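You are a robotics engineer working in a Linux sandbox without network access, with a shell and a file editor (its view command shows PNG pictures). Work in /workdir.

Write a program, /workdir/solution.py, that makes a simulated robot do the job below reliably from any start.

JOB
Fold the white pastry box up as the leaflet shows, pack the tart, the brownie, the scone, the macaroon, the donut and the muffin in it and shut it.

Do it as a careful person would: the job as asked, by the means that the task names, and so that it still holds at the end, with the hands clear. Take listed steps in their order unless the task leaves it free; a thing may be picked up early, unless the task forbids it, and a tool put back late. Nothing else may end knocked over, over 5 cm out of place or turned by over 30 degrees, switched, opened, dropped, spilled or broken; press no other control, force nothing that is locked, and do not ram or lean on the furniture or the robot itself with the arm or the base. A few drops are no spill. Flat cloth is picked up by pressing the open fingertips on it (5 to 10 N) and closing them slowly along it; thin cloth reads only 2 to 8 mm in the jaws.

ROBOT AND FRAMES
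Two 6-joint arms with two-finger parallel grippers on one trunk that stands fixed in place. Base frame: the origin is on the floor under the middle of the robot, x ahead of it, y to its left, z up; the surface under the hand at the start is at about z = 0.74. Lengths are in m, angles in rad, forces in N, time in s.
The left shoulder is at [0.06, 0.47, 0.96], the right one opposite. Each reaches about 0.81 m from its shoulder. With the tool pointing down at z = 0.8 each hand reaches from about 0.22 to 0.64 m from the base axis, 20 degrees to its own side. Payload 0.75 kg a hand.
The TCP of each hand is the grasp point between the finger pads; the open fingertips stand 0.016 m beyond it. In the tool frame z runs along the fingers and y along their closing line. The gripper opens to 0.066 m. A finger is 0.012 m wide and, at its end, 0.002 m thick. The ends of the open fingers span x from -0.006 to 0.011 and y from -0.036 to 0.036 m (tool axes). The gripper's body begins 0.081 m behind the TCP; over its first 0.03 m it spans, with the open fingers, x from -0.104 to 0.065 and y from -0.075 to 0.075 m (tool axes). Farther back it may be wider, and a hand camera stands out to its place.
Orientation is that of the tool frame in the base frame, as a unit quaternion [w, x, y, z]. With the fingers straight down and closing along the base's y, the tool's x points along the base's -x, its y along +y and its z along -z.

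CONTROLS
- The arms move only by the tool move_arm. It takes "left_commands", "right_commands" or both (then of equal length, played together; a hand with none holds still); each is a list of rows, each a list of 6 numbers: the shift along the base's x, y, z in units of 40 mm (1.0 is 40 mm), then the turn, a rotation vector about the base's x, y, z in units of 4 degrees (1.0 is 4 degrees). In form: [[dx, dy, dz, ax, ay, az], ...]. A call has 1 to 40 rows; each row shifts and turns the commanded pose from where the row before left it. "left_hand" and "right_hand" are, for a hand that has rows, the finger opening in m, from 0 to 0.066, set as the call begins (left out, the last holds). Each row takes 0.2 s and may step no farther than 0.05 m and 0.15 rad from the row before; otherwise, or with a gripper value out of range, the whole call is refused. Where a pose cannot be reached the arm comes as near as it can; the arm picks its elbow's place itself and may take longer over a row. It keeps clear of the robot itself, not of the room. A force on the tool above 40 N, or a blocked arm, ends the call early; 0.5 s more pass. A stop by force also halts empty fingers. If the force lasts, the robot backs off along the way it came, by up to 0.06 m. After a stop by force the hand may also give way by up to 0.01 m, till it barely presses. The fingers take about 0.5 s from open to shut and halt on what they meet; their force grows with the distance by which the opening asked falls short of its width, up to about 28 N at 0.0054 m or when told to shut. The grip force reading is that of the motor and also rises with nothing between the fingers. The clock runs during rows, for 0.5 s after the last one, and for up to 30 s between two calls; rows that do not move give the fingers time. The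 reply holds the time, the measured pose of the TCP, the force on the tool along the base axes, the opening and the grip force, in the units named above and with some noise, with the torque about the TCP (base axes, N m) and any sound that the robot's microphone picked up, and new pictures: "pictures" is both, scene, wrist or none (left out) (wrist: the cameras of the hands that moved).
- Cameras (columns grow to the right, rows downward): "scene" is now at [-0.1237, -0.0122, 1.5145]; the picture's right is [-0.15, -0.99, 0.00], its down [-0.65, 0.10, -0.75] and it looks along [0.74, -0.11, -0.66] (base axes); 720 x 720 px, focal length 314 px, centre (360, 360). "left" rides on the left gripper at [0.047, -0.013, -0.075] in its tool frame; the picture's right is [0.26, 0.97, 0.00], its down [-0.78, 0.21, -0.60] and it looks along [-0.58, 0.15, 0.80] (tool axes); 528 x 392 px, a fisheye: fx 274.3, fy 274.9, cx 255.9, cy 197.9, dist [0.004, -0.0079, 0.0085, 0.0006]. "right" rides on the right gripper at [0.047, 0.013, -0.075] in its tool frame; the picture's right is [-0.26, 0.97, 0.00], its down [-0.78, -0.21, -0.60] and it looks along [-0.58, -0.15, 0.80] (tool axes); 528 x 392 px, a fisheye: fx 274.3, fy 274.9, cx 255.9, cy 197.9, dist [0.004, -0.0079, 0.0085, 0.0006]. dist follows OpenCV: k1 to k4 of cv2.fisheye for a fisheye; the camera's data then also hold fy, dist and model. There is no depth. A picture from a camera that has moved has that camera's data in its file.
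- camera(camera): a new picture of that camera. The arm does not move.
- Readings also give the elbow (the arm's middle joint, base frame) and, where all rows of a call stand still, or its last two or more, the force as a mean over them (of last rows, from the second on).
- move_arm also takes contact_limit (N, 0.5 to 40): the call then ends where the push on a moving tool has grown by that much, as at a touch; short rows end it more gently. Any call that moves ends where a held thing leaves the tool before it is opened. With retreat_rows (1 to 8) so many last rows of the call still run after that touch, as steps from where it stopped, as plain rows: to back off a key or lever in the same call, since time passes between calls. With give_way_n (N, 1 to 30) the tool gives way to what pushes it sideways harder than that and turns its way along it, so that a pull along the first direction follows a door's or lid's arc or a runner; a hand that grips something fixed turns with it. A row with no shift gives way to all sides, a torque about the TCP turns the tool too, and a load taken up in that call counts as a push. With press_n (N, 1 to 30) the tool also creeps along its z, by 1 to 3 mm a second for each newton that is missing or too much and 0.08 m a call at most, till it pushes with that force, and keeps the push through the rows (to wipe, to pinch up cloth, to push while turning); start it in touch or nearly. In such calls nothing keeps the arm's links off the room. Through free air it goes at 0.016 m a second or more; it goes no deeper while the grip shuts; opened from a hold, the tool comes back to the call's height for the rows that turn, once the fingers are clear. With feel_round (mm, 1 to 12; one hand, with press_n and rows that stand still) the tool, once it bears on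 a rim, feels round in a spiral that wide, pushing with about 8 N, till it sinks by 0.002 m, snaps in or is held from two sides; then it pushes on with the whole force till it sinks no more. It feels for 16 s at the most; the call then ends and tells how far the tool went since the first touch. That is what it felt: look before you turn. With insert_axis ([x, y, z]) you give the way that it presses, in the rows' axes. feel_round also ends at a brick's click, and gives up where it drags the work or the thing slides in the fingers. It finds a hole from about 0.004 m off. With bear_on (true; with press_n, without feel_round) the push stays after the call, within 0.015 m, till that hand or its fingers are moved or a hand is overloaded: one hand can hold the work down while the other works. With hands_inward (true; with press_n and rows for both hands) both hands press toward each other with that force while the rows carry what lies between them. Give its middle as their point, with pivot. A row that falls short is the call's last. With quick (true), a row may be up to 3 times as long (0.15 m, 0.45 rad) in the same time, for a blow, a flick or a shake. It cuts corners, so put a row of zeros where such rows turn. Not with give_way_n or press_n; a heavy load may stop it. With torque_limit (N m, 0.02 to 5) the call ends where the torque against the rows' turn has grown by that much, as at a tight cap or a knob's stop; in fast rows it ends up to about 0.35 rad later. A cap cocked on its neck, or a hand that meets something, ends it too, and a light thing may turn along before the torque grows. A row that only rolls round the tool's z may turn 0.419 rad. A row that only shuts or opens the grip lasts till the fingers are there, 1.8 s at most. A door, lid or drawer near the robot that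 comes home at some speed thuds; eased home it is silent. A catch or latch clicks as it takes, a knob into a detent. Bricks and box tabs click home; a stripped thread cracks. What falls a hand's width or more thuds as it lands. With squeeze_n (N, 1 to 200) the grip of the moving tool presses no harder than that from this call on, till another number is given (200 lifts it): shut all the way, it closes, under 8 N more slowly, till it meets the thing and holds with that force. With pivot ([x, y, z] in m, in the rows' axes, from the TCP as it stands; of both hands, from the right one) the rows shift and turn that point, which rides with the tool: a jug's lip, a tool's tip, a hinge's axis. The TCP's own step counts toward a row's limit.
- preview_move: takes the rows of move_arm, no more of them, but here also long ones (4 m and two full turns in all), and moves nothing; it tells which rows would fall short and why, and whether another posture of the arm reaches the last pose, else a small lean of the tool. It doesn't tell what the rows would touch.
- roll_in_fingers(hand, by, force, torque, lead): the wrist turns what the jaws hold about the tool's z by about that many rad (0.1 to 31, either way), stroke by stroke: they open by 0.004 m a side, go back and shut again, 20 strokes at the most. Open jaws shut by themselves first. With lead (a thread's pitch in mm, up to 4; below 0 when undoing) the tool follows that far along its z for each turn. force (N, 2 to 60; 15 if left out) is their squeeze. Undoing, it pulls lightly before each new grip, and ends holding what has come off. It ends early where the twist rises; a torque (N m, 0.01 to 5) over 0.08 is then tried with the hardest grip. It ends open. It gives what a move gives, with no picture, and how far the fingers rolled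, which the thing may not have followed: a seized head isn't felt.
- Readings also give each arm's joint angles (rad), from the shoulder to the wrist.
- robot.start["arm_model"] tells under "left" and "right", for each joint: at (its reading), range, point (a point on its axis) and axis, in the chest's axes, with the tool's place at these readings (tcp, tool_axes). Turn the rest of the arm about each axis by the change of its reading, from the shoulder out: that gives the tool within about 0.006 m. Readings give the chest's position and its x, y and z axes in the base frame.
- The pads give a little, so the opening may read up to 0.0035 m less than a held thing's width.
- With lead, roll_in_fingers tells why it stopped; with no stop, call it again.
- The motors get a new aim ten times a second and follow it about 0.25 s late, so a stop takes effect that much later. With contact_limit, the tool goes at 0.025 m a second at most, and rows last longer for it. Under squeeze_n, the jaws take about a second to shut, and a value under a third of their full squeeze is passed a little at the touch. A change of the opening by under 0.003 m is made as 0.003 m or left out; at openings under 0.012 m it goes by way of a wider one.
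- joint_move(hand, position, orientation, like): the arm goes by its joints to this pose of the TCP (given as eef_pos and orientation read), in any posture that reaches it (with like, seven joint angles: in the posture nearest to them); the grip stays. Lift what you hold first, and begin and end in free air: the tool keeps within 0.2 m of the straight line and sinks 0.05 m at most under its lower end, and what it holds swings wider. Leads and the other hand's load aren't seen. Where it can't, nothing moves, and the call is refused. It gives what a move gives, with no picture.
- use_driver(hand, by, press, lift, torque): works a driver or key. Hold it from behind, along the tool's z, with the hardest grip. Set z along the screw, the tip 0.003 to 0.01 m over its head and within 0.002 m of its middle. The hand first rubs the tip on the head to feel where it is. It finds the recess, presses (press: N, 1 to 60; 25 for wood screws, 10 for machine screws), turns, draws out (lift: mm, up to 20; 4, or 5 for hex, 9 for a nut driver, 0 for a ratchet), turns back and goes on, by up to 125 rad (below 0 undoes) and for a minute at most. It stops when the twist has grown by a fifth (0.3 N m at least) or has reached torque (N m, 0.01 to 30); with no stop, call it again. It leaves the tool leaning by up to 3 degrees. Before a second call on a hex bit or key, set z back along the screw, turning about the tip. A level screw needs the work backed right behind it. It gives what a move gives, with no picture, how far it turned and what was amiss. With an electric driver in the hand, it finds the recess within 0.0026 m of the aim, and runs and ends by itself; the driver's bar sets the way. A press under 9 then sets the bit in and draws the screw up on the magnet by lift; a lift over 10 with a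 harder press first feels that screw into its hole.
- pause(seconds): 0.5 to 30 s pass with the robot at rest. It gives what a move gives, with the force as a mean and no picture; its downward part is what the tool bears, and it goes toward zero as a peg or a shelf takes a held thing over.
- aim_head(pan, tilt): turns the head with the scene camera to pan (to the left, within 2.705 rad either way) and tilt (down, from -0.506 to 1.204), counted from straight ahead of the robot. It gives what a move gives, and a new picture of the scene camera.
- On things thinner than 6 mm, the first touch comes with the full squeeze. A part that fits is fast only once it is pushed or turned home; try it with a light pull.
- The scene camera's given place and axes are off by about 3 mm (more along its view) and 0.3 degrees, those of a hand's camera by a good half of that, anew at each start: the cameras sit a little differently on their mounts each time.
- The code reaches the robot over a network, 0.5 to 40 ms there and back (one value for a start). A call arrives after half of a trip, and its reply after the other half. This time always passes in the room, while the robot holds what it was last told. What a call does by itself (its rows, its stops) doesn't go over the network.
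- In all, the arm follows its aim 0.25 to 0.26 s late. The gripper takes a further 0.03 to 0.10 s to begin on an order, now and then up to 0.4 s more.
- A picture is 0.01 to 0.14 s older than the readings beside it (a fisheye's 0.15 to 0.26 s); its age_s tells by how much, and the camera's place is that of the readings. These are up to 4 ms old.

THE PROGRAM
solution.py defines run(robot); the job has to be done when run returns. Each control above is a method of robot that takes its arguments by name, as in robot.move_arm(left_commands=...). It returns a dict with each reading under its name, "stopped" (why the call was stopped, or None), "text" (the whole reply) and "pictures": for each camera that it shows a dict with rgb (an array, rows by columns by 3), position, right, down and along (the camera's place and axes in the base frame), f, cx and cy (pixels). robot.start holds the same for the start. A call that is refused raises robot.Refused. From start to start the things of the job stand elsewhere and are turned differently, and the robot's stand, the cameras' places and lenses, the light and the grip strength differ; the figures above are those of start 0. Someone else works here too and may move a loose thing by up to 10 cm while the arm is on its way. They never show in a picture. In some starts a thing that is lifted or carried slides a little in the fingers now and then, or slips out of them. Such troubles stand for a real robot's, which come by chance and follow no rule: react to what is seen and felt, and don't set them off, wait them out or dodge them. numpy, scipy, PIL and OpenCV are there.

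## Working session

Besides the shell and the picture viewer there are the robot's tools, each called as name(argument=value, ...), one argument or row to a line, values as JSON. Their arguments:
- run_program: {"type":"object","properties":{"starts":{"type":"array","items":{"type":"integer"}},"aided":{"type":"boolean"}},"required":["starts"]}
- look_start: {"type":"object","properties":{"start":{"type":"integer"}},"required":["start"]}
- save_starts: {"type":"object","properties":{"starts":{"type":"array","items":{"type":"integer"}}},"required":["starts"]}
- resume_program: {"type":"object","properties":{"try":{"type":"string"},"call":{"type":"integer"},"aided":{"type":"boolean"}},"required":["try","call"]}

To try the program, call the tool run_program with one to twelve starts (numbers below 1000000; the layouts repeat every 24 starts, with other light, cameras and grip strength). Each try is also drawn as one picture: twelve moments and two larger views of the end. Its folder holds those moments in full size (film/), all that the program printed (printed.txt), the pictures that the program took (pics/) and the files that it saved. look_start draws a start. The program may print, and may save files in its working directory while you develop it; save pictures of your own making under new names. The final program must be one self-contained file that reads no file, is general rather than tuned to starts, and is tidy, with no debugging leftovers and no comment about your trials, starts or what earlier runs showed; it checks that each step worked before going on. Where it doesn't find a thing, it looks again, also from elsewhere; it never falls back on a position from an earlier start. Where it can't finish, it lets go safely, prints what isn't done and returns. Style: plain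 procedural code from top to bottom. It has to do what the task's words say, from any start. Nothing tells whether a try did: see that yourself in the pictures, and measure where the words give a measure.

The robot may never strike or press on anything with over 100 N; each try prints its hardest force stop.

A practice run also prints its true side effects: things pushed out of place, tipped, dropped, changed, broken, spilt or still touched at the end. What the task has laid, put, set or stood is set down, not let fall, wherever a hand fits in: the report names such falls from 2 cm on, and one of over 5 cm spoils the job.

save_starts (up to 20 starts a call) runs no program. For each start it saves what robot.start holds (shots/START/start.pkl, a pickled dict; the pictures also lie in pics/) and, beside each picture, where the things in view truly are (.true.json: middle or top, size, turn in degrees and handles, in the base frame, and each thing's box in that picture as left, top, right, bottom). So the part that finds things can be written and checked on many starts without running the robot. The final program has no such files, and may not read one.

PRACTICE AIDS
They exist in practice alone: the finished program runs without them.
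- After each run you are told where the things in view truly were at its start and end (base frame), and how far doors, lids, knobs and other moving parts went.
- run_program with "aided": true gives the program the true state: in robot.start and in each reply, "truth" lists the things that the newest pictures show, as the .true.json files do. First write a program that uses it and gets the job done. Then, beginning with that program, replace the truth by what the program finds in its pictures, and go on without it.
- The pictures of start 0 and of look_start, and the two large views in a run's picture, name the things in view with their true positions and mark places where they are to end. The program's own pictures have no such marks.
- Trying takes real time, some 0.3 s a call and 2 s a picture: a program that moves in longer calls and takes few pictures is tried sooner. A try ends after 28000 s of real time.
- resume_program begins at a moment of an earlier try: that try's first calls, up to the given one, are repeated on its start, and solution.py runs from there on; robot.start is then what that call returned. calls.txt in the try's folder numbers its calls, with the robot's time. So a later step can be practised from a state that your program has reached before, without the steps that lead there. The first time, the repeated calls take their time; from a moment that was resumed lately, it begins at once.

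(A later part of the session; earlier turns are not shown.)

```bash
cd /workdir && cat dev/p3_move.py dev/p4_plan.py dev/p5_hold.py
```

```text
# ---------------------------------------------------------------- moving the arms
# The joints sag and stick. Each command is therefore led by the sag, and by the friction band
# in the direction of travel; both are trimmed from what free moves really did.

SAG = np.array([0.0, 0.0038, 0.0017, 0.0, 0.02, 0.0])
BAND_FIXED = np.array([0.0025, 0.004, 0.007, 0.0025, 0.0025, 0.0025])
BAND_PER_LOAD = np.array([0.0, 0.002, 0.0, 0.0, 0.0, 0.0])
STIFFNESS = np.array([150.0, 265.0, 230.0, 50.0, 130.0, 20.0])
TIP = np.array([0.004, 0.0, 0.016])
OPEN = 0.066


def start_arms(robot):
    state['robot'], state['reply'], state['arm'], state['sounds'] = robot, robot.start, {}, ''
    for hand in HANDS:
        state['arm'][hand] = {'q': read_joints(robot.start, hand), 'opening': OPEN, 'trim': np.zeros((6, 2)),
                              'doubt': np.tile(np.diag([0.004 ** 2, 0.002 ** 2]), (6, 1, 1))}
        state['arm'][hand]['doubt'][1, 1, 1] = 0.004 ** 2
        forget_aim(hand)


def forget_aim(hand):
    """After a stop the robot holds each arm where it is; the command is then known only roughly."""
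    arm = state['arm'][hand]
    arm['aim'] = forward(hand, arm['q'] - 0.85 * SAG * gravity_torque(hand, arm['q']))
    arm['goal'], arm['push'], arm['exact'] = pose_now(hand), np.zeros(6), False
    arm['trim'][:, 0] = 0
    arm['doubt'][:, 0, 0] += 0.006 ** 2


def fix_aim(hand):
    """Give a hand in free air its present command anew, so that this is known exactly."""
    arm = state['arm'][hand]
    x, y, z, w = Rotation.from_matrix(arm['aim'][1]).as_quat()
    take_reply(state['robot'].joint_move(hand=hand, position=arm['aim'][0].tolist(), orientation=[w, x, y, z],
                                         like=list(state['reply'][hand + '_joint angles'])))
    arm['goal'], arm['exact'] = pose_now(hand), True
    arm['trim'][:, 0] = 0
    arm['doubt'][:, 0, :] = arm['doubt'][:, :, 0] = 0
    arm['doubt'][:, 0, 0] = 0.004 ** 2


def pose_now(hand):
    return true_pose(hand, state['arm'][hand]['q'])


def tip_now(hand, point=TIP):
    tcp, tool = pose_now(hand)
    return tcp + tool @ point


def tool_axes(heading, toward=None, lean=0.0):
    """Fingers down with the camera facing `heading` (rad), then tipped by `lean` degrees toward a direction."""
    tool = about_z(heading) @ np.diag([-1.0, 1.0, -1.0])
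    return tool if not lean else turn(np.cross(toward, UP), lean) @ tool


def tip_pose(place, tool, point=TIP):
    """The pose that puts a point of the tool at a place."""
    return np.asarray(place) - tool @ point, tool


def fill_in(start, poses, step, degrees):
    rows = []
    for tcp, tool in poses:
        swing = rotvec(tool @ start[1].T)
        tip0, tip1 = start[0] + start[1] @ TIP, tcp + tool @ TIP
        n = max(1, int(np.ceil(max(np.linalg.norm(tip1 - tip0) / step, np.degrees(np.linalg.norm(swing)) / degrees) - 1e-6)))
        for k in range(1, n + 1):
            rows.append(tip_pose(tip0 + (tip1 - tip0) * k / n, from_rotvec(swing * k / n) @ start[1]))
        start = (tcp, tool)
    return rows


def pressing(force, point=TIP, way=-UP):
    """A push of so many newtons along a direction, given at a point of the tool."""
    return np.r_[force * np.asarray(way, float), point]


def push_torque(hand, q, push):
    lever = forward(hand, q)[1] @ push[3:]
    return jacobian(hand, q).T @ np.r_[push[:3], np.cross(lever, push[:3])]


def sag_and_band(hand, q, torque=0.0):
    load, trim = gravity_torque(hand, q), state['arm'][hand]['trim']
    band = BAND_FIXED + BAND_PER_LOAD * np.abs(load - torque) + trim[:, 1]
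    return trim[:, 0] - SAG * load + torque / STIFFNESS, np.maximum(band, 0.001)


def plan_rows(hand, poses, push):
    """Rows that make the arm pass through the poses while its push changes to `push`;
    and for each row its joints, travel sides and aim."""
    arm = state['arm'][hand]
    q, aim = arm['q'], arm['aim']
    lead, band = sag_and_band(hand, q, push_torque(hand, q, arm['push']))
    side = np.clip((inverse(hand, *aim, q) - q - lead) / band, -1, 1)
    plan = []
    for k, (tcp, tool) in enumerate(poses):
        wanted = joints_for(hand, tcp, tool, q)
        side = np.clip(side + (wanted - q) / (0.004 if push[:3].any() else 0.0015), -1, 1)
        q = wanted
        share = min(1.0, (k + 1) / min(3, len(poses)))
        lead, band = sag_and_band(hand, q, share * push_torque(hand, q, push) + (1 - share) * push_torque(hand, q, arm['push']))
        target = forward(hand, q + lead + side * band)
        shift, swing = target[0] - aim[0], rotvec(target[1] @ aim[1].T)
        scale = min(1.0, 0.048 / max(np.linalg.norm(shift), 1e-9), 0.145 / max(np.linalg.norm(swing), 1e-9))
        row = np.round(np.r_[shift / 0.04, np.degrees(swing) / 4] * scale, 3)
        aim = (aim[0] + row[:3] * 0.04, from_rotvec(np.radians(row[3:] * 4)) @ aim[1])
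        plan.append((row.tolist(), q, side, aim))
    return plan


def learn_friction(hand, wanted, side):
    arm = state['arm'][hand]
    for j in np.flatnonzero(np.abs(side) > 0.9):
        h = np.array([1.0, side[j]])
        gain = arm['doubt'][j] @ h / (h @ arm['doubt'][j] @ h + 0.004 ** 2)
        arm['trim'][j] += gain * np.clip(wanted[j] - arm['q'][j], -0.03, 0.03)
        arm['doubt'][j] -= np.outer(gain, h @ arm['doubt'][j])


def take_reply(reply):
    state['reply'] = reply
    state['sounds'] += ' '.join(line for line in reply['text'].split('\n') if 'click' in line or 'thud' in line)
    for hand in HANDS:
        if hand + '_eef_pos' in reply:
            state['arm'][hand]['q'] = read_joints(reply, hand)
    return reply


def move(paths, grip=None, push=None, step=0.022, degrees=5.0, touching=(), wait=0, look=False, **options):
    """Take the hands in `paths` through their poses. `push` holds what hands press with, `touching`
    names others that may bear on something. Returns False if the robot stopped or fell short."""
    push = {hand: (push or {}).get(hand, np.zeros(6)) for hand in paths}
    poses = {hand: fill_in(state['arm'][hand]['goal'], path, step, degrees) for hand, path in paths.items()}
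    count = max(len(p) for p in poses.values()) + wait + (1 if look else 0)
    plans = {hand: plan_rows(hand, p + p[-1:] * (count - len(p)), push[hand]) for hand, p in poses.items()}
    for hand, opening in (grip or {}).items():
        options[hand + '_hand'] = state['arm'][hand]['opening'] = opening
    for first in range(0, count, 40):
        last = min(first + 40, count)
        rows = {hand + '_commands': [entry[0] for entry in plan[first:last]] for hand, plan in plans.items()}
        reply = take_reply(state['robot'].move_arm(pictures='wrist' if look and last == count else 'none', **rows, **options))
        short = 'out of reach' in reply['text'] or 'short by' in reply['text']
        for hand, plan in plans.items():
            arm = state['arm'][hand]
            arm['aim'], arm['goal'] = plan[last - 1][3], poses[hand][min(last, len(poses[hand])) - 1]
            arm['push'] = push[hand]
            arm['doubt'][:, 0, 0] += 0.0007 ** 2 + 0.003 ** 2 * min(1.0, np.abs(plan[last - 1][1] - plan[first][1])[:3].sum())
        if reply['stopped'] or short:
            for hand in HANDS if reply['stopped'] else plans:
                forget_aim(hand)
            return False
    for hand, plan in plans.items():
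        if hand not in touching and not push[hand][:3].any():
            learn_friction(hand, *plan[-1][1:3])
    return True


def snapshot(camera):
    reply = dict(state['reply'], **state['robot'].camera(camera=camera))
    return make_view(take_reply(reply), camera)


def box_point(x, y, z=0.0):
    """A place given in the box frame, z from the table."""
    box = state['x'][BOX]
    return about_z(box[2]) @ [x, y, z] + [box[0], box[1], TABLE]


def box_way(x, y, z=0.0):
    return about_z(state['x'][BOX[2]]) @ np.array([x, y, z], float)


def in_box(place):
    box = state['x'][BOX]
    return (np.asarray(place) - [box[0], box[1], TABLE]) @ about_z(box[2])


def box_heading(degrees):
    return state['x'][BOX[2]] + np.radians(degrees)


# ---------------------------------------------------------------- reach and clearance

PLATFORM_FRONT, PLATFORM_TOP = 0.172, 0.835
REST = {'left': (0.27, 0.43, 1.02), 'right': (0.27, -0.43, 1.02)}


def strain(hand, tcp, tool):
    """How near poses are to the arm's limits: 0 is easy, over 1 is not to be used."""
    w = tcp - WRIST_TO_TCP * tool[..., 2] - SHOULDER[hand]
    reach = np.linalg.norm(w, axis=-1)
    slope, crook = np.arctan2(np.hypot(w[..., 0], w[..., 1]), w[..., 2]), np.arccos(np.minimum(reach / 0.605, 1))
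    pitch, shoulder = slope + crook, slope - crook - ELBOW_BEND
    waist = np.arctan2(w[..., 1], w[..., 0])
    across = np.stack([-np.sin(waist), np.cos(waist), 0 * waist], -1)
    forearm = np.stack([np.sin(pitch) * np.cos(waist), np.sin(pitch) * np.sin(waist), np.cos(pitch)], -1)
    m = np.stack([np.cross(across, forearm), across, forearm], -2) @ tool
    roll, bend = np.arctan2(m[..., 1, 2], m[..., 0, 2]), np.arccos(np.clip(m[..., 2, 2], -1, 1))
    spin = np.arctan2(m[..., 2, 1], -m[..., 2, 0])
    terms = [(reach - 0.52) / 0.072, (0.24 - reach) / 0.08, (0.6 - bend) / 0.35, (bend - 1.75) / 0.3,
             (np.abs(roll) - 1.9) / 0.8, (np.abs(spin) - 2.2) / 0.65, (np.abs(waist) - 1.7) / 0.5, (shoulder - 0.93) / 0.2]
    return np.maximum(np.max(terms, 0), 0)


def hand_balls(opening):
    """Balls (x, y, z, radius) in the tool frame that cover the hand; the first six are the fingers' ends."""
    balls = [(x, s * (opening / 2 + y), z, r) for x, y, z, r in
             ((0.003, 0.003, 0.006, 0.007), (0.001, 0.007, -0.009, 0.012), (-0.001, 0.013, -0.03, 0.019),
              (-0.003, 0.016, -0.058, 0.027)) for s in (1, -1)]
    balls += [(0.0, y, -0.097, 0.025) for y in (-0.058, -0.029, 0.0, 0.029, 0.058)]
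    balls += [(-0.05, 0.0, -0.115, 0.028), (-0.08, 0.0, -0.108, 0.031), (0.04, 0.0, -0.097, 0.026)]
    return np.array(balls + [(0.0, 0.0, z, 0.042) for z in (-0.135, -0.17, -0.205)])


def placed_balls(tcp, tool, opening):
    balls = hand_balls(opening)
    return tcp[..., None, :] + balls[:, :3] @ np.swapaxes(tool, -1, -2), balls[:, 3]


def arm_balls(hand, pose, opening):
    centres, radii = placed_balls(*pose, opening)
    elbow, wrist = chain(hand, inverse(hand, *pose))[2][2:4]
    return np.vstack([centres, np.linspace(wrist, elbow, 6)]), np.r_[radii, np.full(6, 0.05)]


def gap_between(one, other):
    distance = np.linalg.norm(one[0][..., :, None, :] - other[0], axis=-1)
    return (distance - one[1][:, None] - other[1]).min((-1, -2))


def gap_to_room(balls):
    """Clearance of a hand's body from the table, and of all of it from the robot's platform."""
    centres, radii = balls
    table = (centres[..., 6:, 2] - radii[6:] - TABLE).min(-1)
    outside = np.maximum(centres[..., [0, 2]] - [PLATFORM_FRONT, PLATFORM_TOP], 0)
    return np.minimum(table, (np.linalg.norm(outside, axis=-1) - radii).min(-1))


def standing_card():
    """The edges of the box that stand clear of the table, as balls."""
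    points = place_marks(panel_frames(state['x'][BOX], state['x'][CREASES]), np.arange(0, len(MARKS['panel']), 2))
    points = points[points[:, 2] > TABLE + 0.02]
    return points, np.zeros(len(points))


def trouble_of(hand, poses, opening=OPEN, avoid=None, things=None):
    """How near some poses come to the arm's limits, the room, the other hand and some things; over 1 is too near."""
    tcp, tool = np.array([pose[0] for pose in poses]), np.array([pose[1] for pose in poses])
    balls = placed_balls(tcp, tool, opening)
    trouble = np.maximum(strain(hand, tcp, tool), (0.025 - gap_to_room(balls)) / 0.02)
    if avoid is not None:
        trouble = np.maximum(trouble, (0.05 - gap_between(balls, avoid)) / 0.032)
    if things is not None and len(things[1]):
        trouble = np.maximum(trouble, (0.016 - gap_between(balls, things)) / 0.014)
    return trouble.max()


def swept_balls(hand, poses, opening):
    balls = [arm_balls(hand, pose, opening) for pose in poses]
    return np.vstack([b[0] for b in balls]), np.concatenate([b[1] for b in balls])


def in_the_way(hand):
    """The balls of the other arm as it stands."""
    arm = state['arm'][other(hand)]
    return arm_balls(other(hand), arm['goal'], arm['opening'])


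def best_of(hand, options, poses_of, dislike, opening=OPEN, avoid=None, things=None):
    """The option whose poses suit the hand best, and its trouble."""
    best = (np.inf, None, None)
    for option in sorted(options, key=lambda o: dislike(*o)):
        if dislike(*option) >= best[0]:
            break
        trouble = trouble_of(hand, poses_of(*option), opening, avoid, things)
        best = min(best, (trouble ** 2 + 5 * (trouble > 1) + dislike(*option), option, trouble), key=lambda b: b[0])
    return best[1:]


def raised(pose, height):
    """The pose lifted till the lowest part of the hand is at least `height` over the table."""
    centres, radii = placed_balls(*pose, OPEN)
    lowest = min((centres[:, 2] - radii).min(), (pose[0] + pose[1] @ TIP)[2])
    return pose[0] + UP * max(0.0, TABLE + height - lowest), pose[1]


def route(hand, pose, height, retreat):
    """Poses that lead up, across by the joints, and to just over the given pose.
    On the way across, the waist swings outward by `retreat`."""
    start = raised(state['arm'][hand]['goal'], height)
    first, last = inverse(hand, *start, state['arm'][hand]['q']), inverse(hand, *raised(pose, height))
    count = int((np.abs(last - first).max() + 2 * retreat) / 0.125) + 1
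    outward = np.array([retreat if hand == 'left' else -retreat, 0, 0, 0, 0, 0])
    steps = [first + (last - first) * t + outward * min(1, 4 * t, 4 - 4 * t) for t in np.linspace(0, 1, count + 1)]
    poses = [raised(forward(hand, q), height) for q in steps]
    return [raised(p, PLATFORM_TOP + 0.025 - TABLE) if gap_to_room(placed_balls(*p, OPEN)) < 0.015 else p for p in poses]


def other(hand):
    return HANDS[1 - HANDS.index(hand)]


def rest_pose(hand):
    return np.array(REST[hand]), tool_axes(0.0)


def travel(hand, pose, height=0.08, **options):
    """Take a hand through free air to a pose, by a way that keeps clear of the other arm."""
    avoid, best = in_the_way(hand), (-np.inf, None)
    for retreat, extra in ((0, 0), (0.2, 0), (0, 0.08), (0.4, 0), (0.4, 0.08), (0.7, 0.08)):
        poses = route(hand, pose, height + extra, retreat)
        gaps = [gap_between(arm_balls(hand, p, OPEN), avoid) for p in poses]
        best = max(best, (min(gaps), poses), key=lambda b: b[0])
        if min(gaps) >= min(0.04, gaps[0], gaps[-1]):
            break
    return move({hand: best[1] + [pose]}, step=0.04, degrees=8.0, **options)

# ---------------------------------------------------------------- holding and sliding the box

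def lowest_corner(tool, y):
    """The corner of a fingertip that meets a level surface first."""
    slope = np.clip(-tool[2, 0] / 0.05, -1, 1)
    return np.array([0.004 + 0.005 * slope, y, 0.016])


def jaws(hand):
    return state['reply'][hand + '_grip_width'], state['reply'][hand + '_finger_force']


def hold_pose(place, heading, lean):
    tool = tool_axes(heading, about_z(heading)[:, 0], lean)
    return tip_pose(place, tool, lowest_corner(tool, 0.0))


def plan_hold(hand, places, avoid=None):
    """The best pose for pressing both open fingertips on one of some places of the box, the first ones preferred."""
    def pose(index, swing, lean):
        place = box_point(*places[index])
        away = place - SHOULDER[hand]
        return hold_pose(place, np.arctan2(away[1], away[0]) + swing, lean)

    option, trouble = best_of(hand, product(range(len(places)), np.radians(np.arange(-45, 46, 15)), range(5, 51, 5)),
                              lambda *o: [pose(*o)],
                              lambda index, swing, lean: 0.03 * index + 0.3 * swing ** 2 + ((lean - 38) / 70) ** 2,
                              OPEN, avoid, standing_card())
    return pose(*option), trouble


def hold(hand, pose, force=18):
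    travel(hand, (pose[0] + 0.012 * UP, pose[1]), grip={hand: OPEN}, squeeze_n=200)
    move({hand: [pose]}, push={hand: pressing(force, lowest_corner(pose[1], 0.0))}, step=0.004, wait=1)


def is_pressing(hand):
    return bool(state['arm'][hand]['push'][:3].any())


def hold_for(worker, poses, opening, places):
    """Have the other hand hold the box down at one of the places, clear of the worker's poses."""
    hand, avoid = other(worker), swept_balls(worker, poses, opening)
    if is_pressing(hand) and gap_between(in_the_way(worker), avoid) > 0.03:
        return
    pose, trouble = plan_hold(hand, places, avoid)
    print('   hold',in_box(pose[0])*1000,trouble,gap_between(arm_balls(hand,pose,OPEN),avoid))
    if is_pressing(hand):
        lift_off(hand)
    if gap_between(arm_balls(hand, raised(pose, 0.06), OPEN), in_the_way(hand)) < 0.03:
        travel(worker, rest_pose(worker))
    hold(hand, pose)


def look_close(hand, moved=0.005):
    """Fit the box to the picture that came with the hand's last move."""
    view = make_view(state['reply'], hand)
    loosen(BOX, [moved, moved, 4 * moved])
    before=state['x'][BOX].copy()
    count, share = fit_view(view, (16, 10, 6, 4, 3, 2))
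    if count >= 15 and share > 0.4:
        accept(view)
    print('   look',count,'%.2f'%share,'step',(state['x'][BOX]-before)*1000,'vs truth',truth_error())
    return view


def family(name):
    """A panel and all that hang on it."""
    return [name] + [n for child in PANELS if PANELS[child][0] == name for n in family(child)]


def judge_crease(hand, name, candidates):
    """Which of some angles (degrees) of a crease the hand's last picture bears out."""
    view, best = make_view(state['reply'], hand), (-np.inf, None, None)
    mine = np.isin(MARKS['panel'], family(name))
    loosen(BOX, [0.005, 0.005, 0.02])
    for angle in candidates:
        reset([CREASE[name]], np.radians(angle), 0.1)
        count = fit_view(view, (12, 8, 5, 3, 2))[0]
        score = count + 2 * (view['met'] & mine).sum() - (view['wanted'] & mine).sum()
        print('   judge',name,angle,count,(view['met'] & mine).sum(),(view['wanted'] & mine).sum(),np.degrees(view['fit'][0][CREASE[name]]).round(),'true',ang(name))
        best = max(best, (score, angle, view['fit']), key=lambda b: b[0])
    accept({'fit': best[2]})
    return best[1]


def look_over(moved=0.01, bent=()):
    """Fit the box, and the angles of the creases named, to a new picture of the scene camera."""
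    view = snapshot('scene')
    loosen(BOX, [moved, moved, 4 * moved])
    loosen([CREASE[name] for name in bent], 0.15)
    share = fit_view(view, (8, 5, 3, 2, 2))[1]
    if share < 0.8:
        near = view['fit']
        loosen(BOX, [0.1, 0.1, 0.4])
        wide = fit_view(view, (5, 3, 2, 2), search_box(view))[1]
        view['fit'] = view['fit'] if wide > share + 0.03 else near
        share = max(share, wide)
    accept(view)
    print(state['calls'],'over',parts(state['reply']),'share %.2f'%share,state['x'][BOX]*1000,truth_error(),[round(np.degrees(state['x'][CREASE[n]])) for n in bent])
    return share


def lift_off(hand, height=0.03):
    tcp, tool = state['arm'][hand]['goal']
    move({hand: [(tcp + 0.004 * UP, tool)]}, step=0.002, touching=(hand,))
    move({hand: [(tcp + height * UP, tool)]})


def slide_box(hand, target, force=10):
    """Slide the box to a new pose under the fingertips that hold it."""
    start, (tcp, tool) = state['x'][BOX].copy(), state['arm'][hand]['goal']
    change = np.r_[target[:2] - start[:2], wrap(target[2] - start[2])]
    poses = []
    for share in np.linspace(0.1, 1, 10):
        swing = about_z(change[2] * share)
        poses.append((swing @ (tcp - [*start[:2], 0]) + [*(start[:2] + share * change[:2]), 0], swing @ tool))
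    point, way = lowest_corner(tool, 0.0), unit(poses[-1][0] - tcp)
    move({hand: poses}, push={hand: pressing(force, point, 0.3 * way - UP)}, step=0.01, degrees=3)
    state['x'][BOX] = start + change
    loosen(BOX, [0.004, 0.004, 0.03])


def shift_aim(hand, shifts, **options):
    """Plain rows: the command shifts by these vectors, with nothing added for sag or friction."""
    rows = [np.round(np.r_[np.asarray(shift) / 0.04, 0, 0, 0], 3).tolist() for shift in shifts]
    arm = state['arm'][hand]
    reply = take_reply(state['robot'].move_arm(**{hand + '_commands': rows}, **options))
    arm['aim'], arm['goal'] = (arm['aim'][0] + np.sum(rows, 0)[:3] * 0.04, arm['aim'][1]), pose_now(hand)
    arm['opening'] = options.get(hand + '_hand', arm['opening'])
    return reply


def set_jaws(hand, opening, squeeze=200, rows=3):
    return shift_aim(hand, np.zeros((rows, 3)), squeeze_n=squeeze, **{hand + '_hand': opening})
```

```bash
cd /workdir && cat dev/p6_fold.py
```

```text
# ---------------------------------------------------------------- working at a crease
# A spot is a place on a crease with a way to stand over it: the jaws close across the crease, `finger`
# is the outer one, and the tool leans along the crease. Depths run inward from the crease, heights up
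# from the table; a tilt leans the hand's body inward.

WIDTH = {'side': WALL, 'wing': 0.043, 'flap': 0.044, 'front': WALL, 'top': 0.054}


def crease_spot(name, offset, finger, lean):
    _, crease, reach, _ = PANELS[name]
    inward = -box_way(*reach)
    along = np.cross(inward, UP)
    tool = turn(inward, lean) @ tool_axes(np.arctan2(along[1], along[0]) + (np.pi if finger > 0 else 0))
    return {'name': name, 'at': box_point(*crease) + offset * along, 'inward': inward, 'along': along, 'tool': tool,
            'finger': finger, 'width': WIDTH[name.rstrip('+-')]}


def inner_tip(spot, opening):
    """The inner fingertip in the tool frame; the outer one for an opening below zero."""
    return lowest_corner(spot['tool'], -spot['finger'] * opening / 2)


def inner_pose(spot, depth, height, tilt, opening):
    tool = turn(-spot['along'], tilt) @ spot['tool']
    return tip_pose(spot['at'] + depth * spot['inward'] + height * UP, tool, inner_tip(spot, opening))


def outer_pose(spot, depth, height, tilt, opening):
    return inner_pose(spot, depth, height, tilt, -opening)


def tip_heights(hand, spot):
    """Heights of the inner and the outer fingertip over the table."""
    return np.array([tip_now(hand, inner_tip(spot, s * jaws(hand)[0]))[2] - TABLE for s in (1, -1)])


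def tip_depth(hand, spot):
    return (tip_now(hand, inner_tip(spot, jaws(hand)[0])) - spot['at']) @ spot['inward']


def pin(hand, spot, depth, height, tilt, opening, force, share=1.0, **options):
    """Press with the inner fingertip, which bears `share` of the force; the outer one bears the rest."""
    point = inner_tip(spot, (2 * share - 1) * opening)
    options = dict({'step': 0.004, 'degrees': 4.0}, **options)
    return move({hand: [inner_pose(spot, depth, height, tilt, opening)]}, push={hand: pressing(force, point)}, **options)


def land(hand, spot, depth):
    """Set the outer fingertip on the table with the inner one just over the card, `depth` inside the crease."""
    aim = depth
    for _ in range(3):
        move({hand: [inner_pose(spot, aim, 0.012, -4.5, OPEN)]}, step=0.004)
        pin(hand, spot, aim, 0.0045, -4.5, OPEN, 10, share=0, wait=1)
        error = tip_depth(hand, spot) - depth
        print('   land',rep(hand,spot,''))
        if abs(error) < 0.0013:
            break
        aim -= 0.8 * error
    return aim


def feel_level(hand, spot, depth):
    """Heights at which the inner fingertip meets the card and the outer one the table."""
    outer = tip_heights(hand, spot)[1]
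    pin(hand, spot, depth, CARD, 0.5, OPEN, 10, degrees=2, wait=1)
    return np.array([tip_heights(hand, spot)[0], outer])


def pinch_up(hand, spot, depth, touch, gap, tilts):
    """Pin the floor with the inner fingertip, catch the wall's edge with the outer one and tilt the hand.
    Returns the angle at which the wall was last felt between the fingers."""
    tilt = -np.degrees((touch[0] - touch[1] - gap) / OPEN) - 0.2
    for _ in range(3):
        pin(hand, spot, depth, touch[0], tilt, OPEN, 20, share=0.7 if gap else 0.5, degrees=1, wait=1)
        error = np.diff(tip_heights(hand, spot) - touch)[0] - gap
        if abs(error) < 0.0003 + gap:
            break
        tilt -= 1.3 * np.degrees(error / OPEN)
    print('   pinned',rep(hand,spot,''))
    shift_aim(hand, np.outer([1, 1, 1, 1, 0, 0], 0.001 * spot['inward']), squeeze_n=7, **{hand + '_hand': 0.03 if gap else spot['width']})
    print('   closed',rep(hand,spot,''))
    depth, reached = tip_depth(hand, spot), 0.0
    for tilt in tilts:
        pin(hand, spot, depth + 0.002, touch[0], tilt, jaws(hand)[0], 18, degrees=5)
        opening, force = jaws(hand)
        print('   tilt',tilt,rep(hand,spot,''))
        if force < 2.5 or opening < spot['width'] - 0.002:
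            break
        reached = np.degrees(np.arcsin(min((tip_heights(hand, spot)[1] - touch[1] + 2 * gap) / spot['width'], 1)))
    move({hand: [inner_pose(spot, depth, 0.008, tilt, jaws(hand)[0])]}, touching=(hand,), step=0.004, wait=1)
    move({hand: [inner_pose(spot, 0.006, 0.016, 0, OPEN)]}, grip={hand: OPEN}, squeeze_n=200, look=True)
    return reached


def spring_back(degrees):
    """The angle a crease keeps after it was bent this far."""
    return max(0.0, 0.55 * (degrees - 12))


def plan_pinch(hand, name, tilts):
    def poses(*option):
        return [inner_pose(crease_spot(name, *option), 0.008, 0.0, tilt, OPEN) for tilt in (-4, *tilts)]

    return best_of(hand, product(np.arange(-0.08, 0.081, 0.02), (1, -1), (0, 6, -6, 12, -12)), poses,
                   lambda offset, finger, lean: (offset / 0.2) ** 2 + (lean / 12) ** 2)


def start_side(hand, name, tilts=(12, 22, 28), enough=30):
    """Pinch a side wall off the table till a fingertip fits under its edge."""
    option, trouble = plan_pinch(hand, name, tilts)
    print(name,option,trouble)
    depth, most, touch = OPEN - WIDTH[name.rstrip('+-')] - 0.0035, 0.0, None
    travel(hand, inner_pose(crease_spot(name, *option), depth, 0.018, -4.5, OPEN), grip={hand: OPEN}, squeeze_n=200, look=True)
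    for attempt in range(6):
        look_close(hand)
        spot = crease_spot(name, *option)
        if most < 17:
            aim = land(hand, spot, depth - 0.001 * (attempt % 3))
            touch = feel_level(hand, spot, aim)
            print('touch',touch*1000,rep(hand,spot,''))
            most = max(most, pinch_up(hand, spot, aim, touch, 0.0, (8, 14)))
        else:
            most = max(most, pinch_up(hand, spot, aim, touch, 0.001, tilts))
        creases = ('top', 'inner') if name == 'top' else (name,)
        for crease in creases:
            state['x'][CREASE[crease]] = np.radians(spring_back(most / len(creases)))
        print('  most',most,ang(name))
        if most > enough:
            break
    look_close(hand)
    return most


def sweep_pose(spot, angle, bite, tilt, opening):
    """The outer finger carries a flap at this angle, with the flap's edge `bite` above the fingertip."""
    angle, lean = np.radians(angle), np.radians(min(-tilt, 90 - angle))
    depth = -spot['width'] * np.cos(angle) + bite * np.sin(lean)
    return outer_pose(spot, depth, max(spot['width'] * np.sin(angle) - bite * np.cos(lean) + CARD, 0.002), tilt, opening)


SWEEP_OPENING = 0.03


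def plan_sweep(hand, name, offsets, tilts):
    def poses(offset, finger, lean, tilt):
        spot = crease_spot(name, offset, finger, lean)
        return [sweep_pose(spot, angle, 0.012, tilt, SWEEP_OPENING) for angle in (0, 90, 150)]

    option, trouble = best_of(hand, product(offsets, (1, -1), range(-40, 41, 10), tilts), poses,
                              lambda offset, finger, lean, tilt: ((offset - offsets[0]) / 0.15) ** 2 + (lean / 55) ** 2
                              + ((tilt - tilts[0]) / 25) ** 2, SWEEP_OPENING)
    print('sweep',name,option,trouble)
    return option[:3], option[3], poses(*option)


def press_flat(hand, spot, tilt, force=25, patience=10):
    """Bear on a flap that has been swept over till it lies nearly flat."""
    finger = inner_tip(spot, -SWEEP_OPENING)
    for _ in range(patience):
        height = tip_heights(hand, spot)[1]
        if height < 0.009:
            return True
        angle = 180 - np.degrees(np.arcsin(np.clip((height - 0.002) / 0.042, 0, 1)))
        move({hand: [sweep_pose(spot, angle + 3, 0.011, tilt, SWEEP_OPENING)]}, push={hand: pressing(force, finger)}, wait=8)
        print('   flat',rep(hand,spot,''),state['reply'][hand+'_ft_force'])
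    return False


def sweep_over(hand, spot, tilt, start):
    """Get the outer finger under a wall's edge, carry the wall over till it stops, and let it spring back."""
    finger, bite = inner_tip(spot, -SWEEP_OPENING), max(0.004, WALL * np.sin(np.radians(start)))
    tcp, tool = sweep_pose(spot, start, bite, tilt, SWEEP_OPENING)
    move({hand: [(tcp - 0.009 * spot['inward'], tool)]}, push={hand: pressing(2, finger)}, step=0.006, wait=1)
    move({hand: [(tcp, tool)]}, push={hand: pressing(5, finger, spot['inward'])}, step=0.003, wait=1)
    print('   under',rep(hand,spot,''))
    poses = [sweep_pose(spot, angle, bite + 0.002, tilt, SWEEP_OPENING) for angle in np.arange(start + 8, 60, 8)]
    move({hand: poses}, push={hand: pressing(4, finger, spot['inward'])}, step=0.012)
    poses = [sweep_pose(spot, angle, 0.014, tilt, SWEEP_OPENING) for angle in range(70, 161, 10)]
    move({hand: poses}, touching=(hand,), step=0.012)
    press_flat(hand, spot, tilt)
    move({hand: poses[-2::-1] + [raised(poses[0], 0.09)]}, touching=(hand,), step=0.015, look=True)


FRONT_HOLDS = [(x, -0.182) for x in (0, 0.03, -0.03, 0.06, -0.06)]


def fold_side(hand, name):
    option, tilt, poses = plan_sweep(hand, name, (0.0, 0.03, -0.03, 0.06, -0.06), (-18, -12))
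    hold_for(hand, poses, SWEEP_OPENING, FRONT_HOLDS)
    angle = np.degrees(state['x'][CREASE[name]])
    spot = crease_spot(name, *option)
    tcp, tool = sweep_pose(spot, angle, 0.0, tilt, SWEEP_OPENING)
    travel(hand, (tcp - 0.01 * spot['inward'] + 0.012 * UP, tool), grip={hand: SWEEP_OPENING}, look=True)
    look_close(hand)
    sweep_over(hand, crease_spot(name, *option), tilt, angle)
    return judge_crease(hand, name, (angle, 45, 79)) == 79


def ear_pose(name, flip, lean, angle, height=0.036, slant=4):
    """The jaws hold an ear, bent by this angle, near its free end; the side wall is held nearly upright."""
    end, inward = box_way(*PANELS[name][2]), -box_way(*PANELS[PANELS[name][0]][2])
    swing = turn(np.cross(inward, UP), slant) @ turn(np.cross(end, inward), angle)
    tool = tool_axes(np.arctan2(end[1], end[0]) + flip * np.pi, end, lean)
    hinge = box_point(0, 0, CARD) + EAR_Y * end - SIDE_X * inward
    return tip_pose(hinge + swing @ (0.04 * end + height * UP), swing @ tool)


def plan_ear(hand, name):
    return best_of(hand, product((0, 1), range(-20, 21, 5)),
                   lambda flip, lean: [ear_pose(name, flip, lean, angle) for angle in range(-30, 151, 30)],
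                   lambda flip, lean: (lean / 30) ** 2, 0.01)


def fold_ear(hand, name):
    option, trouble = plan_ear(hand, name)
    print('ear',name,option,trouble)
    hold_for(hand, [ear_pose(name, *option, angle) for angle in range(-30, 151, 30)], 0.02, FRONT_HOLDS)
    travel(hand, ear_pose(name, *option, -30, 0.07), grip={hand: 0.055}, squeeze_n=200, look=True)
    look_close(hand)
    move({hand: [ear_pose(name, *option, -30)]}, step=0.01)
    set_jaws(hand, 0.0, 200, 4)
    print('  grasp',jaws(hand))
    move({hand: [ear_pose(name, *option, angle) for angle in range(-24, 153, 8)]}, degrees=8.2, touching=(hand,), wait=2, look=True)
    print('  end',jaws(hand),parts(state['reply']))
    move({hand: [ear_pose(name, *option, angle, slant=(angle - 112) / 8) for angle in range(144, 79, -8)]}, degrees=8.2, touching=(hand,))
    set_jaws(hand, 0.025)
    move({hand: [ear_pose(name, *option, 80, 0.075, 0)]})
    state['x'][CREASE[name]] = np.radians(78)



FLOOR_HOLDS = [(x, y) for y in (0.02, 0.045, 0.07) for x in (0, 0.025, -0.025)]
RAISE_PATH = [(-0.088, 0.012), (-0.078, 0.035), (-0.06, 0.053), (-0.035, 0.064), (-0.012, 0.066)]
ROLL_PATH = [(-0.1, 0.046, -30, 0.02), (-0.08, 0.052, -30, 0.02), (-0.06, 0.072, -30, 0.02), (-0.036, 0.086, -30, 0.02), (-0.02, 0.09, -30, 0.046),
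             (0.0, 0.092, -30, 0.046), (0.019, 0.087, -30, 0.046), (0.031, 0.076, -30, 0.046), (0.0375, 0.064, -30, 0.046),
             (0.038, 0.054, -26, 0.045), (0.033, 0.039, -20, 0.038), (0.028, 0.032, -16, 0.032), (0.023, 0.027, -12, 0.026),
             (0.017, 0.023, -8, 0.02), (0.011, 0.021, -5, 0.013), (0.006, 0.02, -3, 0.007)]


def tipped_pose(sign, y, flip, lean, pitch, height=0.028):
    """The jaws hold a side wall while the box is tipped up about its front crease."""
    across, back = box_way(sign, 0), box_way(0, 1)
    slant, tip = turn(np.cross(UP, across), 0), turn(box_way(1, 0), pitch)
    tool = tip @ slant @ tool_axes(box_heading(90 + 180 * flip), -back, lean)
    return tip_pose(box_point(0, -END_Y) + tip @ ((END_Y + y) * back + SIDE_X * across + height * slant @ UP), tool)


def tip_front(most=45):
    """Crease the front wall: the right hand pins it while the left one tips the box up by a side wall."""
    def poses(*option):
        return [tipped_pose(*option, pitch) for pitch in (0, 15, 30, most)]

    option, trouble = best_of('left', product((-1, 1), (0.05, 0.03), (0, 1), (20, 10)), poses,
                              lambda sign, y, flip, lean: 0.1 * (lean < 20) + 0.1 * (y < 0.05), 0.01)
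    print('tip',option,trouble)
    hold_for('left', poses(*option), 0.01, [(x, -0.141) for x in (0, 0.01, -0.01)])
    travel('left', tipped_pose(*option, 0, 0.07), grip={'left': 0.04}, squeeze_n=200, look=True)
    look_close('left')
    move({'left': [tipped_pose(*option, 0)]}, step=0.01)
    set_jaws('left', 0.0, 200, 4)
    print('  grasp',jaws('left'))
    move({'left': [tipped_pose(*option, pitch) for pitch in range(5, most + 1, 5)]}, touching=('left',), step=0.014, wait=1, look=True)
    print(parts(state['reply']),jaws('left')); snapshot('scene')
    move({'left': [tipped_pose(*option, pitch) for pitch in range(most - 5, 19, -5)]}, touching=('left',), step=0.014)
    lift_off('right', 0.07)
    move({'left': [tipped_pose(*option, pitch) for pitch in range(15, -1, -5)]}, touching=('left',), step=0.014)
    set_jaws('left', 0.03)
    move({'left': [tipped_pose(*option, 0, 0.08)]})
    state['x'][CREASE['front']] = np.radians(spring_back(most))


def plan_front(poses, tilts, opening):
    option, trouble = best_of('right', product((0.0, 0.012, -0.012), (1, -1), range(-30, 31, 10), tilts),
                              lambda offset, finger, lean, tilt: poses(crease_spot('front', offset, finger, lean), tilt),
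                              lambda offset, finger, lean, tilt: (offset / 0.12) ** 2 + (lean / 55) ** 2 + ((tilt - tilts[0]) / 25) ** 2,
                              opening)
    print('front',option,trouble)
    return option[:3], option[3]


def raise_front():
    def poses(spot, tilt):
        return [outer_pose(spot, depth, height, tilt, SWEEP_OPENING) for depth, height in RAISE_PATH]

    option, tilt = plan_front(poses, (-25, -32), SWEEP_OPENING)
    spot = crease_spot('front', *option)
    hold_for('right', poses(spot, tilt), SWEEP_OPENING, FLOOR_HOLDS)
    travel('right', outer_pose(spot, -0.115, 0.04, tilt, SWEEP_OPENING), grip={'right': SWEEP_OPENING}, look=True)
    look_close('right')
    spot = crease_spot('front', *option)
    path, finger = poses(spot, tilt), inner_tip(spot, -SWEEP_OPENING)
    move({'right': [outer_pose(spot, -0.115, 0.012, tilt, SWEEP_OPENING), path[0]]}, step=0.008, touching=('right',))
    for p in path[1:]:
        move({'right': [p]}, push={'right': pressing(2, finger, spot['inward'])}, step=0.01, look=True)
        print(in_box(tip_now('right',finger))*1000,parts(state['reply']))
    move({'right': [outer_pose(spot, -0.03, 0.085, tilt, SWEEP_OPENING), outer_pose(spot, -0.06, 0.11, tilt, SWEEP_OPENING)]}, look=True)
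    print(parts(state['reply']))


def hook_pose(spot, angle, tilt, grasp=0.02, slope=None):
    """The jaws hold the inner wall, `grasp` from the top crease, while the front wall stands at `angle`."""
    top = spot['at'] + 0.054 * (np.sin(np.radians(angle)) * UP - np.cos(np.radians(angle)) * spot['inward'])
    outward = turn(-spot['along'], tilt if slope is None else slope) @ UP
    return tip_pose(top + grasp * outward, turn(-spot['along'], tilt) @ spot['tool'])


def hook_front(most=62):
    """Crease the wall's top: the left hand takes the inner wall by its faces and tilts it toward the lid."""
    angle = np.degrees(state['x'][CREASE['front']])
    option, trouble = best_of('left', product((0.0, 0.015, -0.015), (1, -1), range(-20, 21, 10)),
                              lambda *o: [hook_pose(crease_spot('front', *o), angle - 18, tilt) for tilt in (-15, 10, 35, most)],
                              lambda offset, finger, lean: (offset / 0.1) ** 2 + (lean / 40) ** 2, 0.01)
    print('hook',option,trouble)
    travel('left', hook_pose(crease_spot('front', *option), angle, -15, 0.065, angle - 180), height=0.11, grip={'left': 0.06}, squeeze_n=200, look=True)
    look_close('left')
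    spot = crease_spot('front', *option)
    move({'left': [hook_pose(spot, angle, -15, 0.022, angle - 185)]}, step=0.01)
    set_jaws('left', 0.0, 200, 5)
    print('  grasp',jaws('left'))
    for tilt in (10,35,most):
        move({'left': [hook_pose(spot, angle - 18, t) for t in np.linspace(tilt-20,tilt,5)]}, touching=('left',), degrees=6, look=True)
        print(jaws('left'),parts(state['reply']))
    move({'left': [hook_pose(spot, angle, tilt) for tilt in range(most - 7, 9, -7)]}, touching=('left',), degrees=7.1)
    set_jaws('left', 0.035)
    move({'left': [hook_pose(spot, angle, 10, 0.075)]})


def roll_front():
    def poses(spot, tilt):
        return [inner_pose(spot, *step) for step in ROLL_PATH]

    option, tilt = plan_front(poses, (-15,), 0.046)
    spot = crease_spot('front', *option)
    hold_for('right', poses(spot, tilt), 0.046, FLOOR_HOLDS)
    travel('right', inner_pose(spot, -0.11, 0.085, -30, 0.02), grip={'right': 0.02}, height=0.11, look=True)
    look_close('right')
    spot = crease_spot('front', *option)
    def show(): print(in_box(tip_now('right',inner_tip(spot,-jaws('right')[0])))*1000,in_box(tip_now('right',inner_tip(spot,jaws('right')[0])))[1:]*1000,jaws('right'),parts(state['reply']))
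    for pose, step in zip(poses(spot, tilt), ROLL_PATH):
        move({'right': [pose]}, grip={'right': step[3]}, push={'right': pressing(2.5, inner_tip(spot, step[3]), spot['inward'] if step[1] > 0.07 else -UP)}, step=0.008, look=True); show()
    save_state()
    move({'right': [pose]}, grip={'right': 0.0}, touching=('right',), wait=4, look=True); show()
    move({'right': [pose]}, grip={'right': 0.012}, touching=('right',), wait=2, look=True); show()
    move({'right': [pose]}, grip={'right': 0.03}, touching=('right',), wait=2, look=True); show()
```

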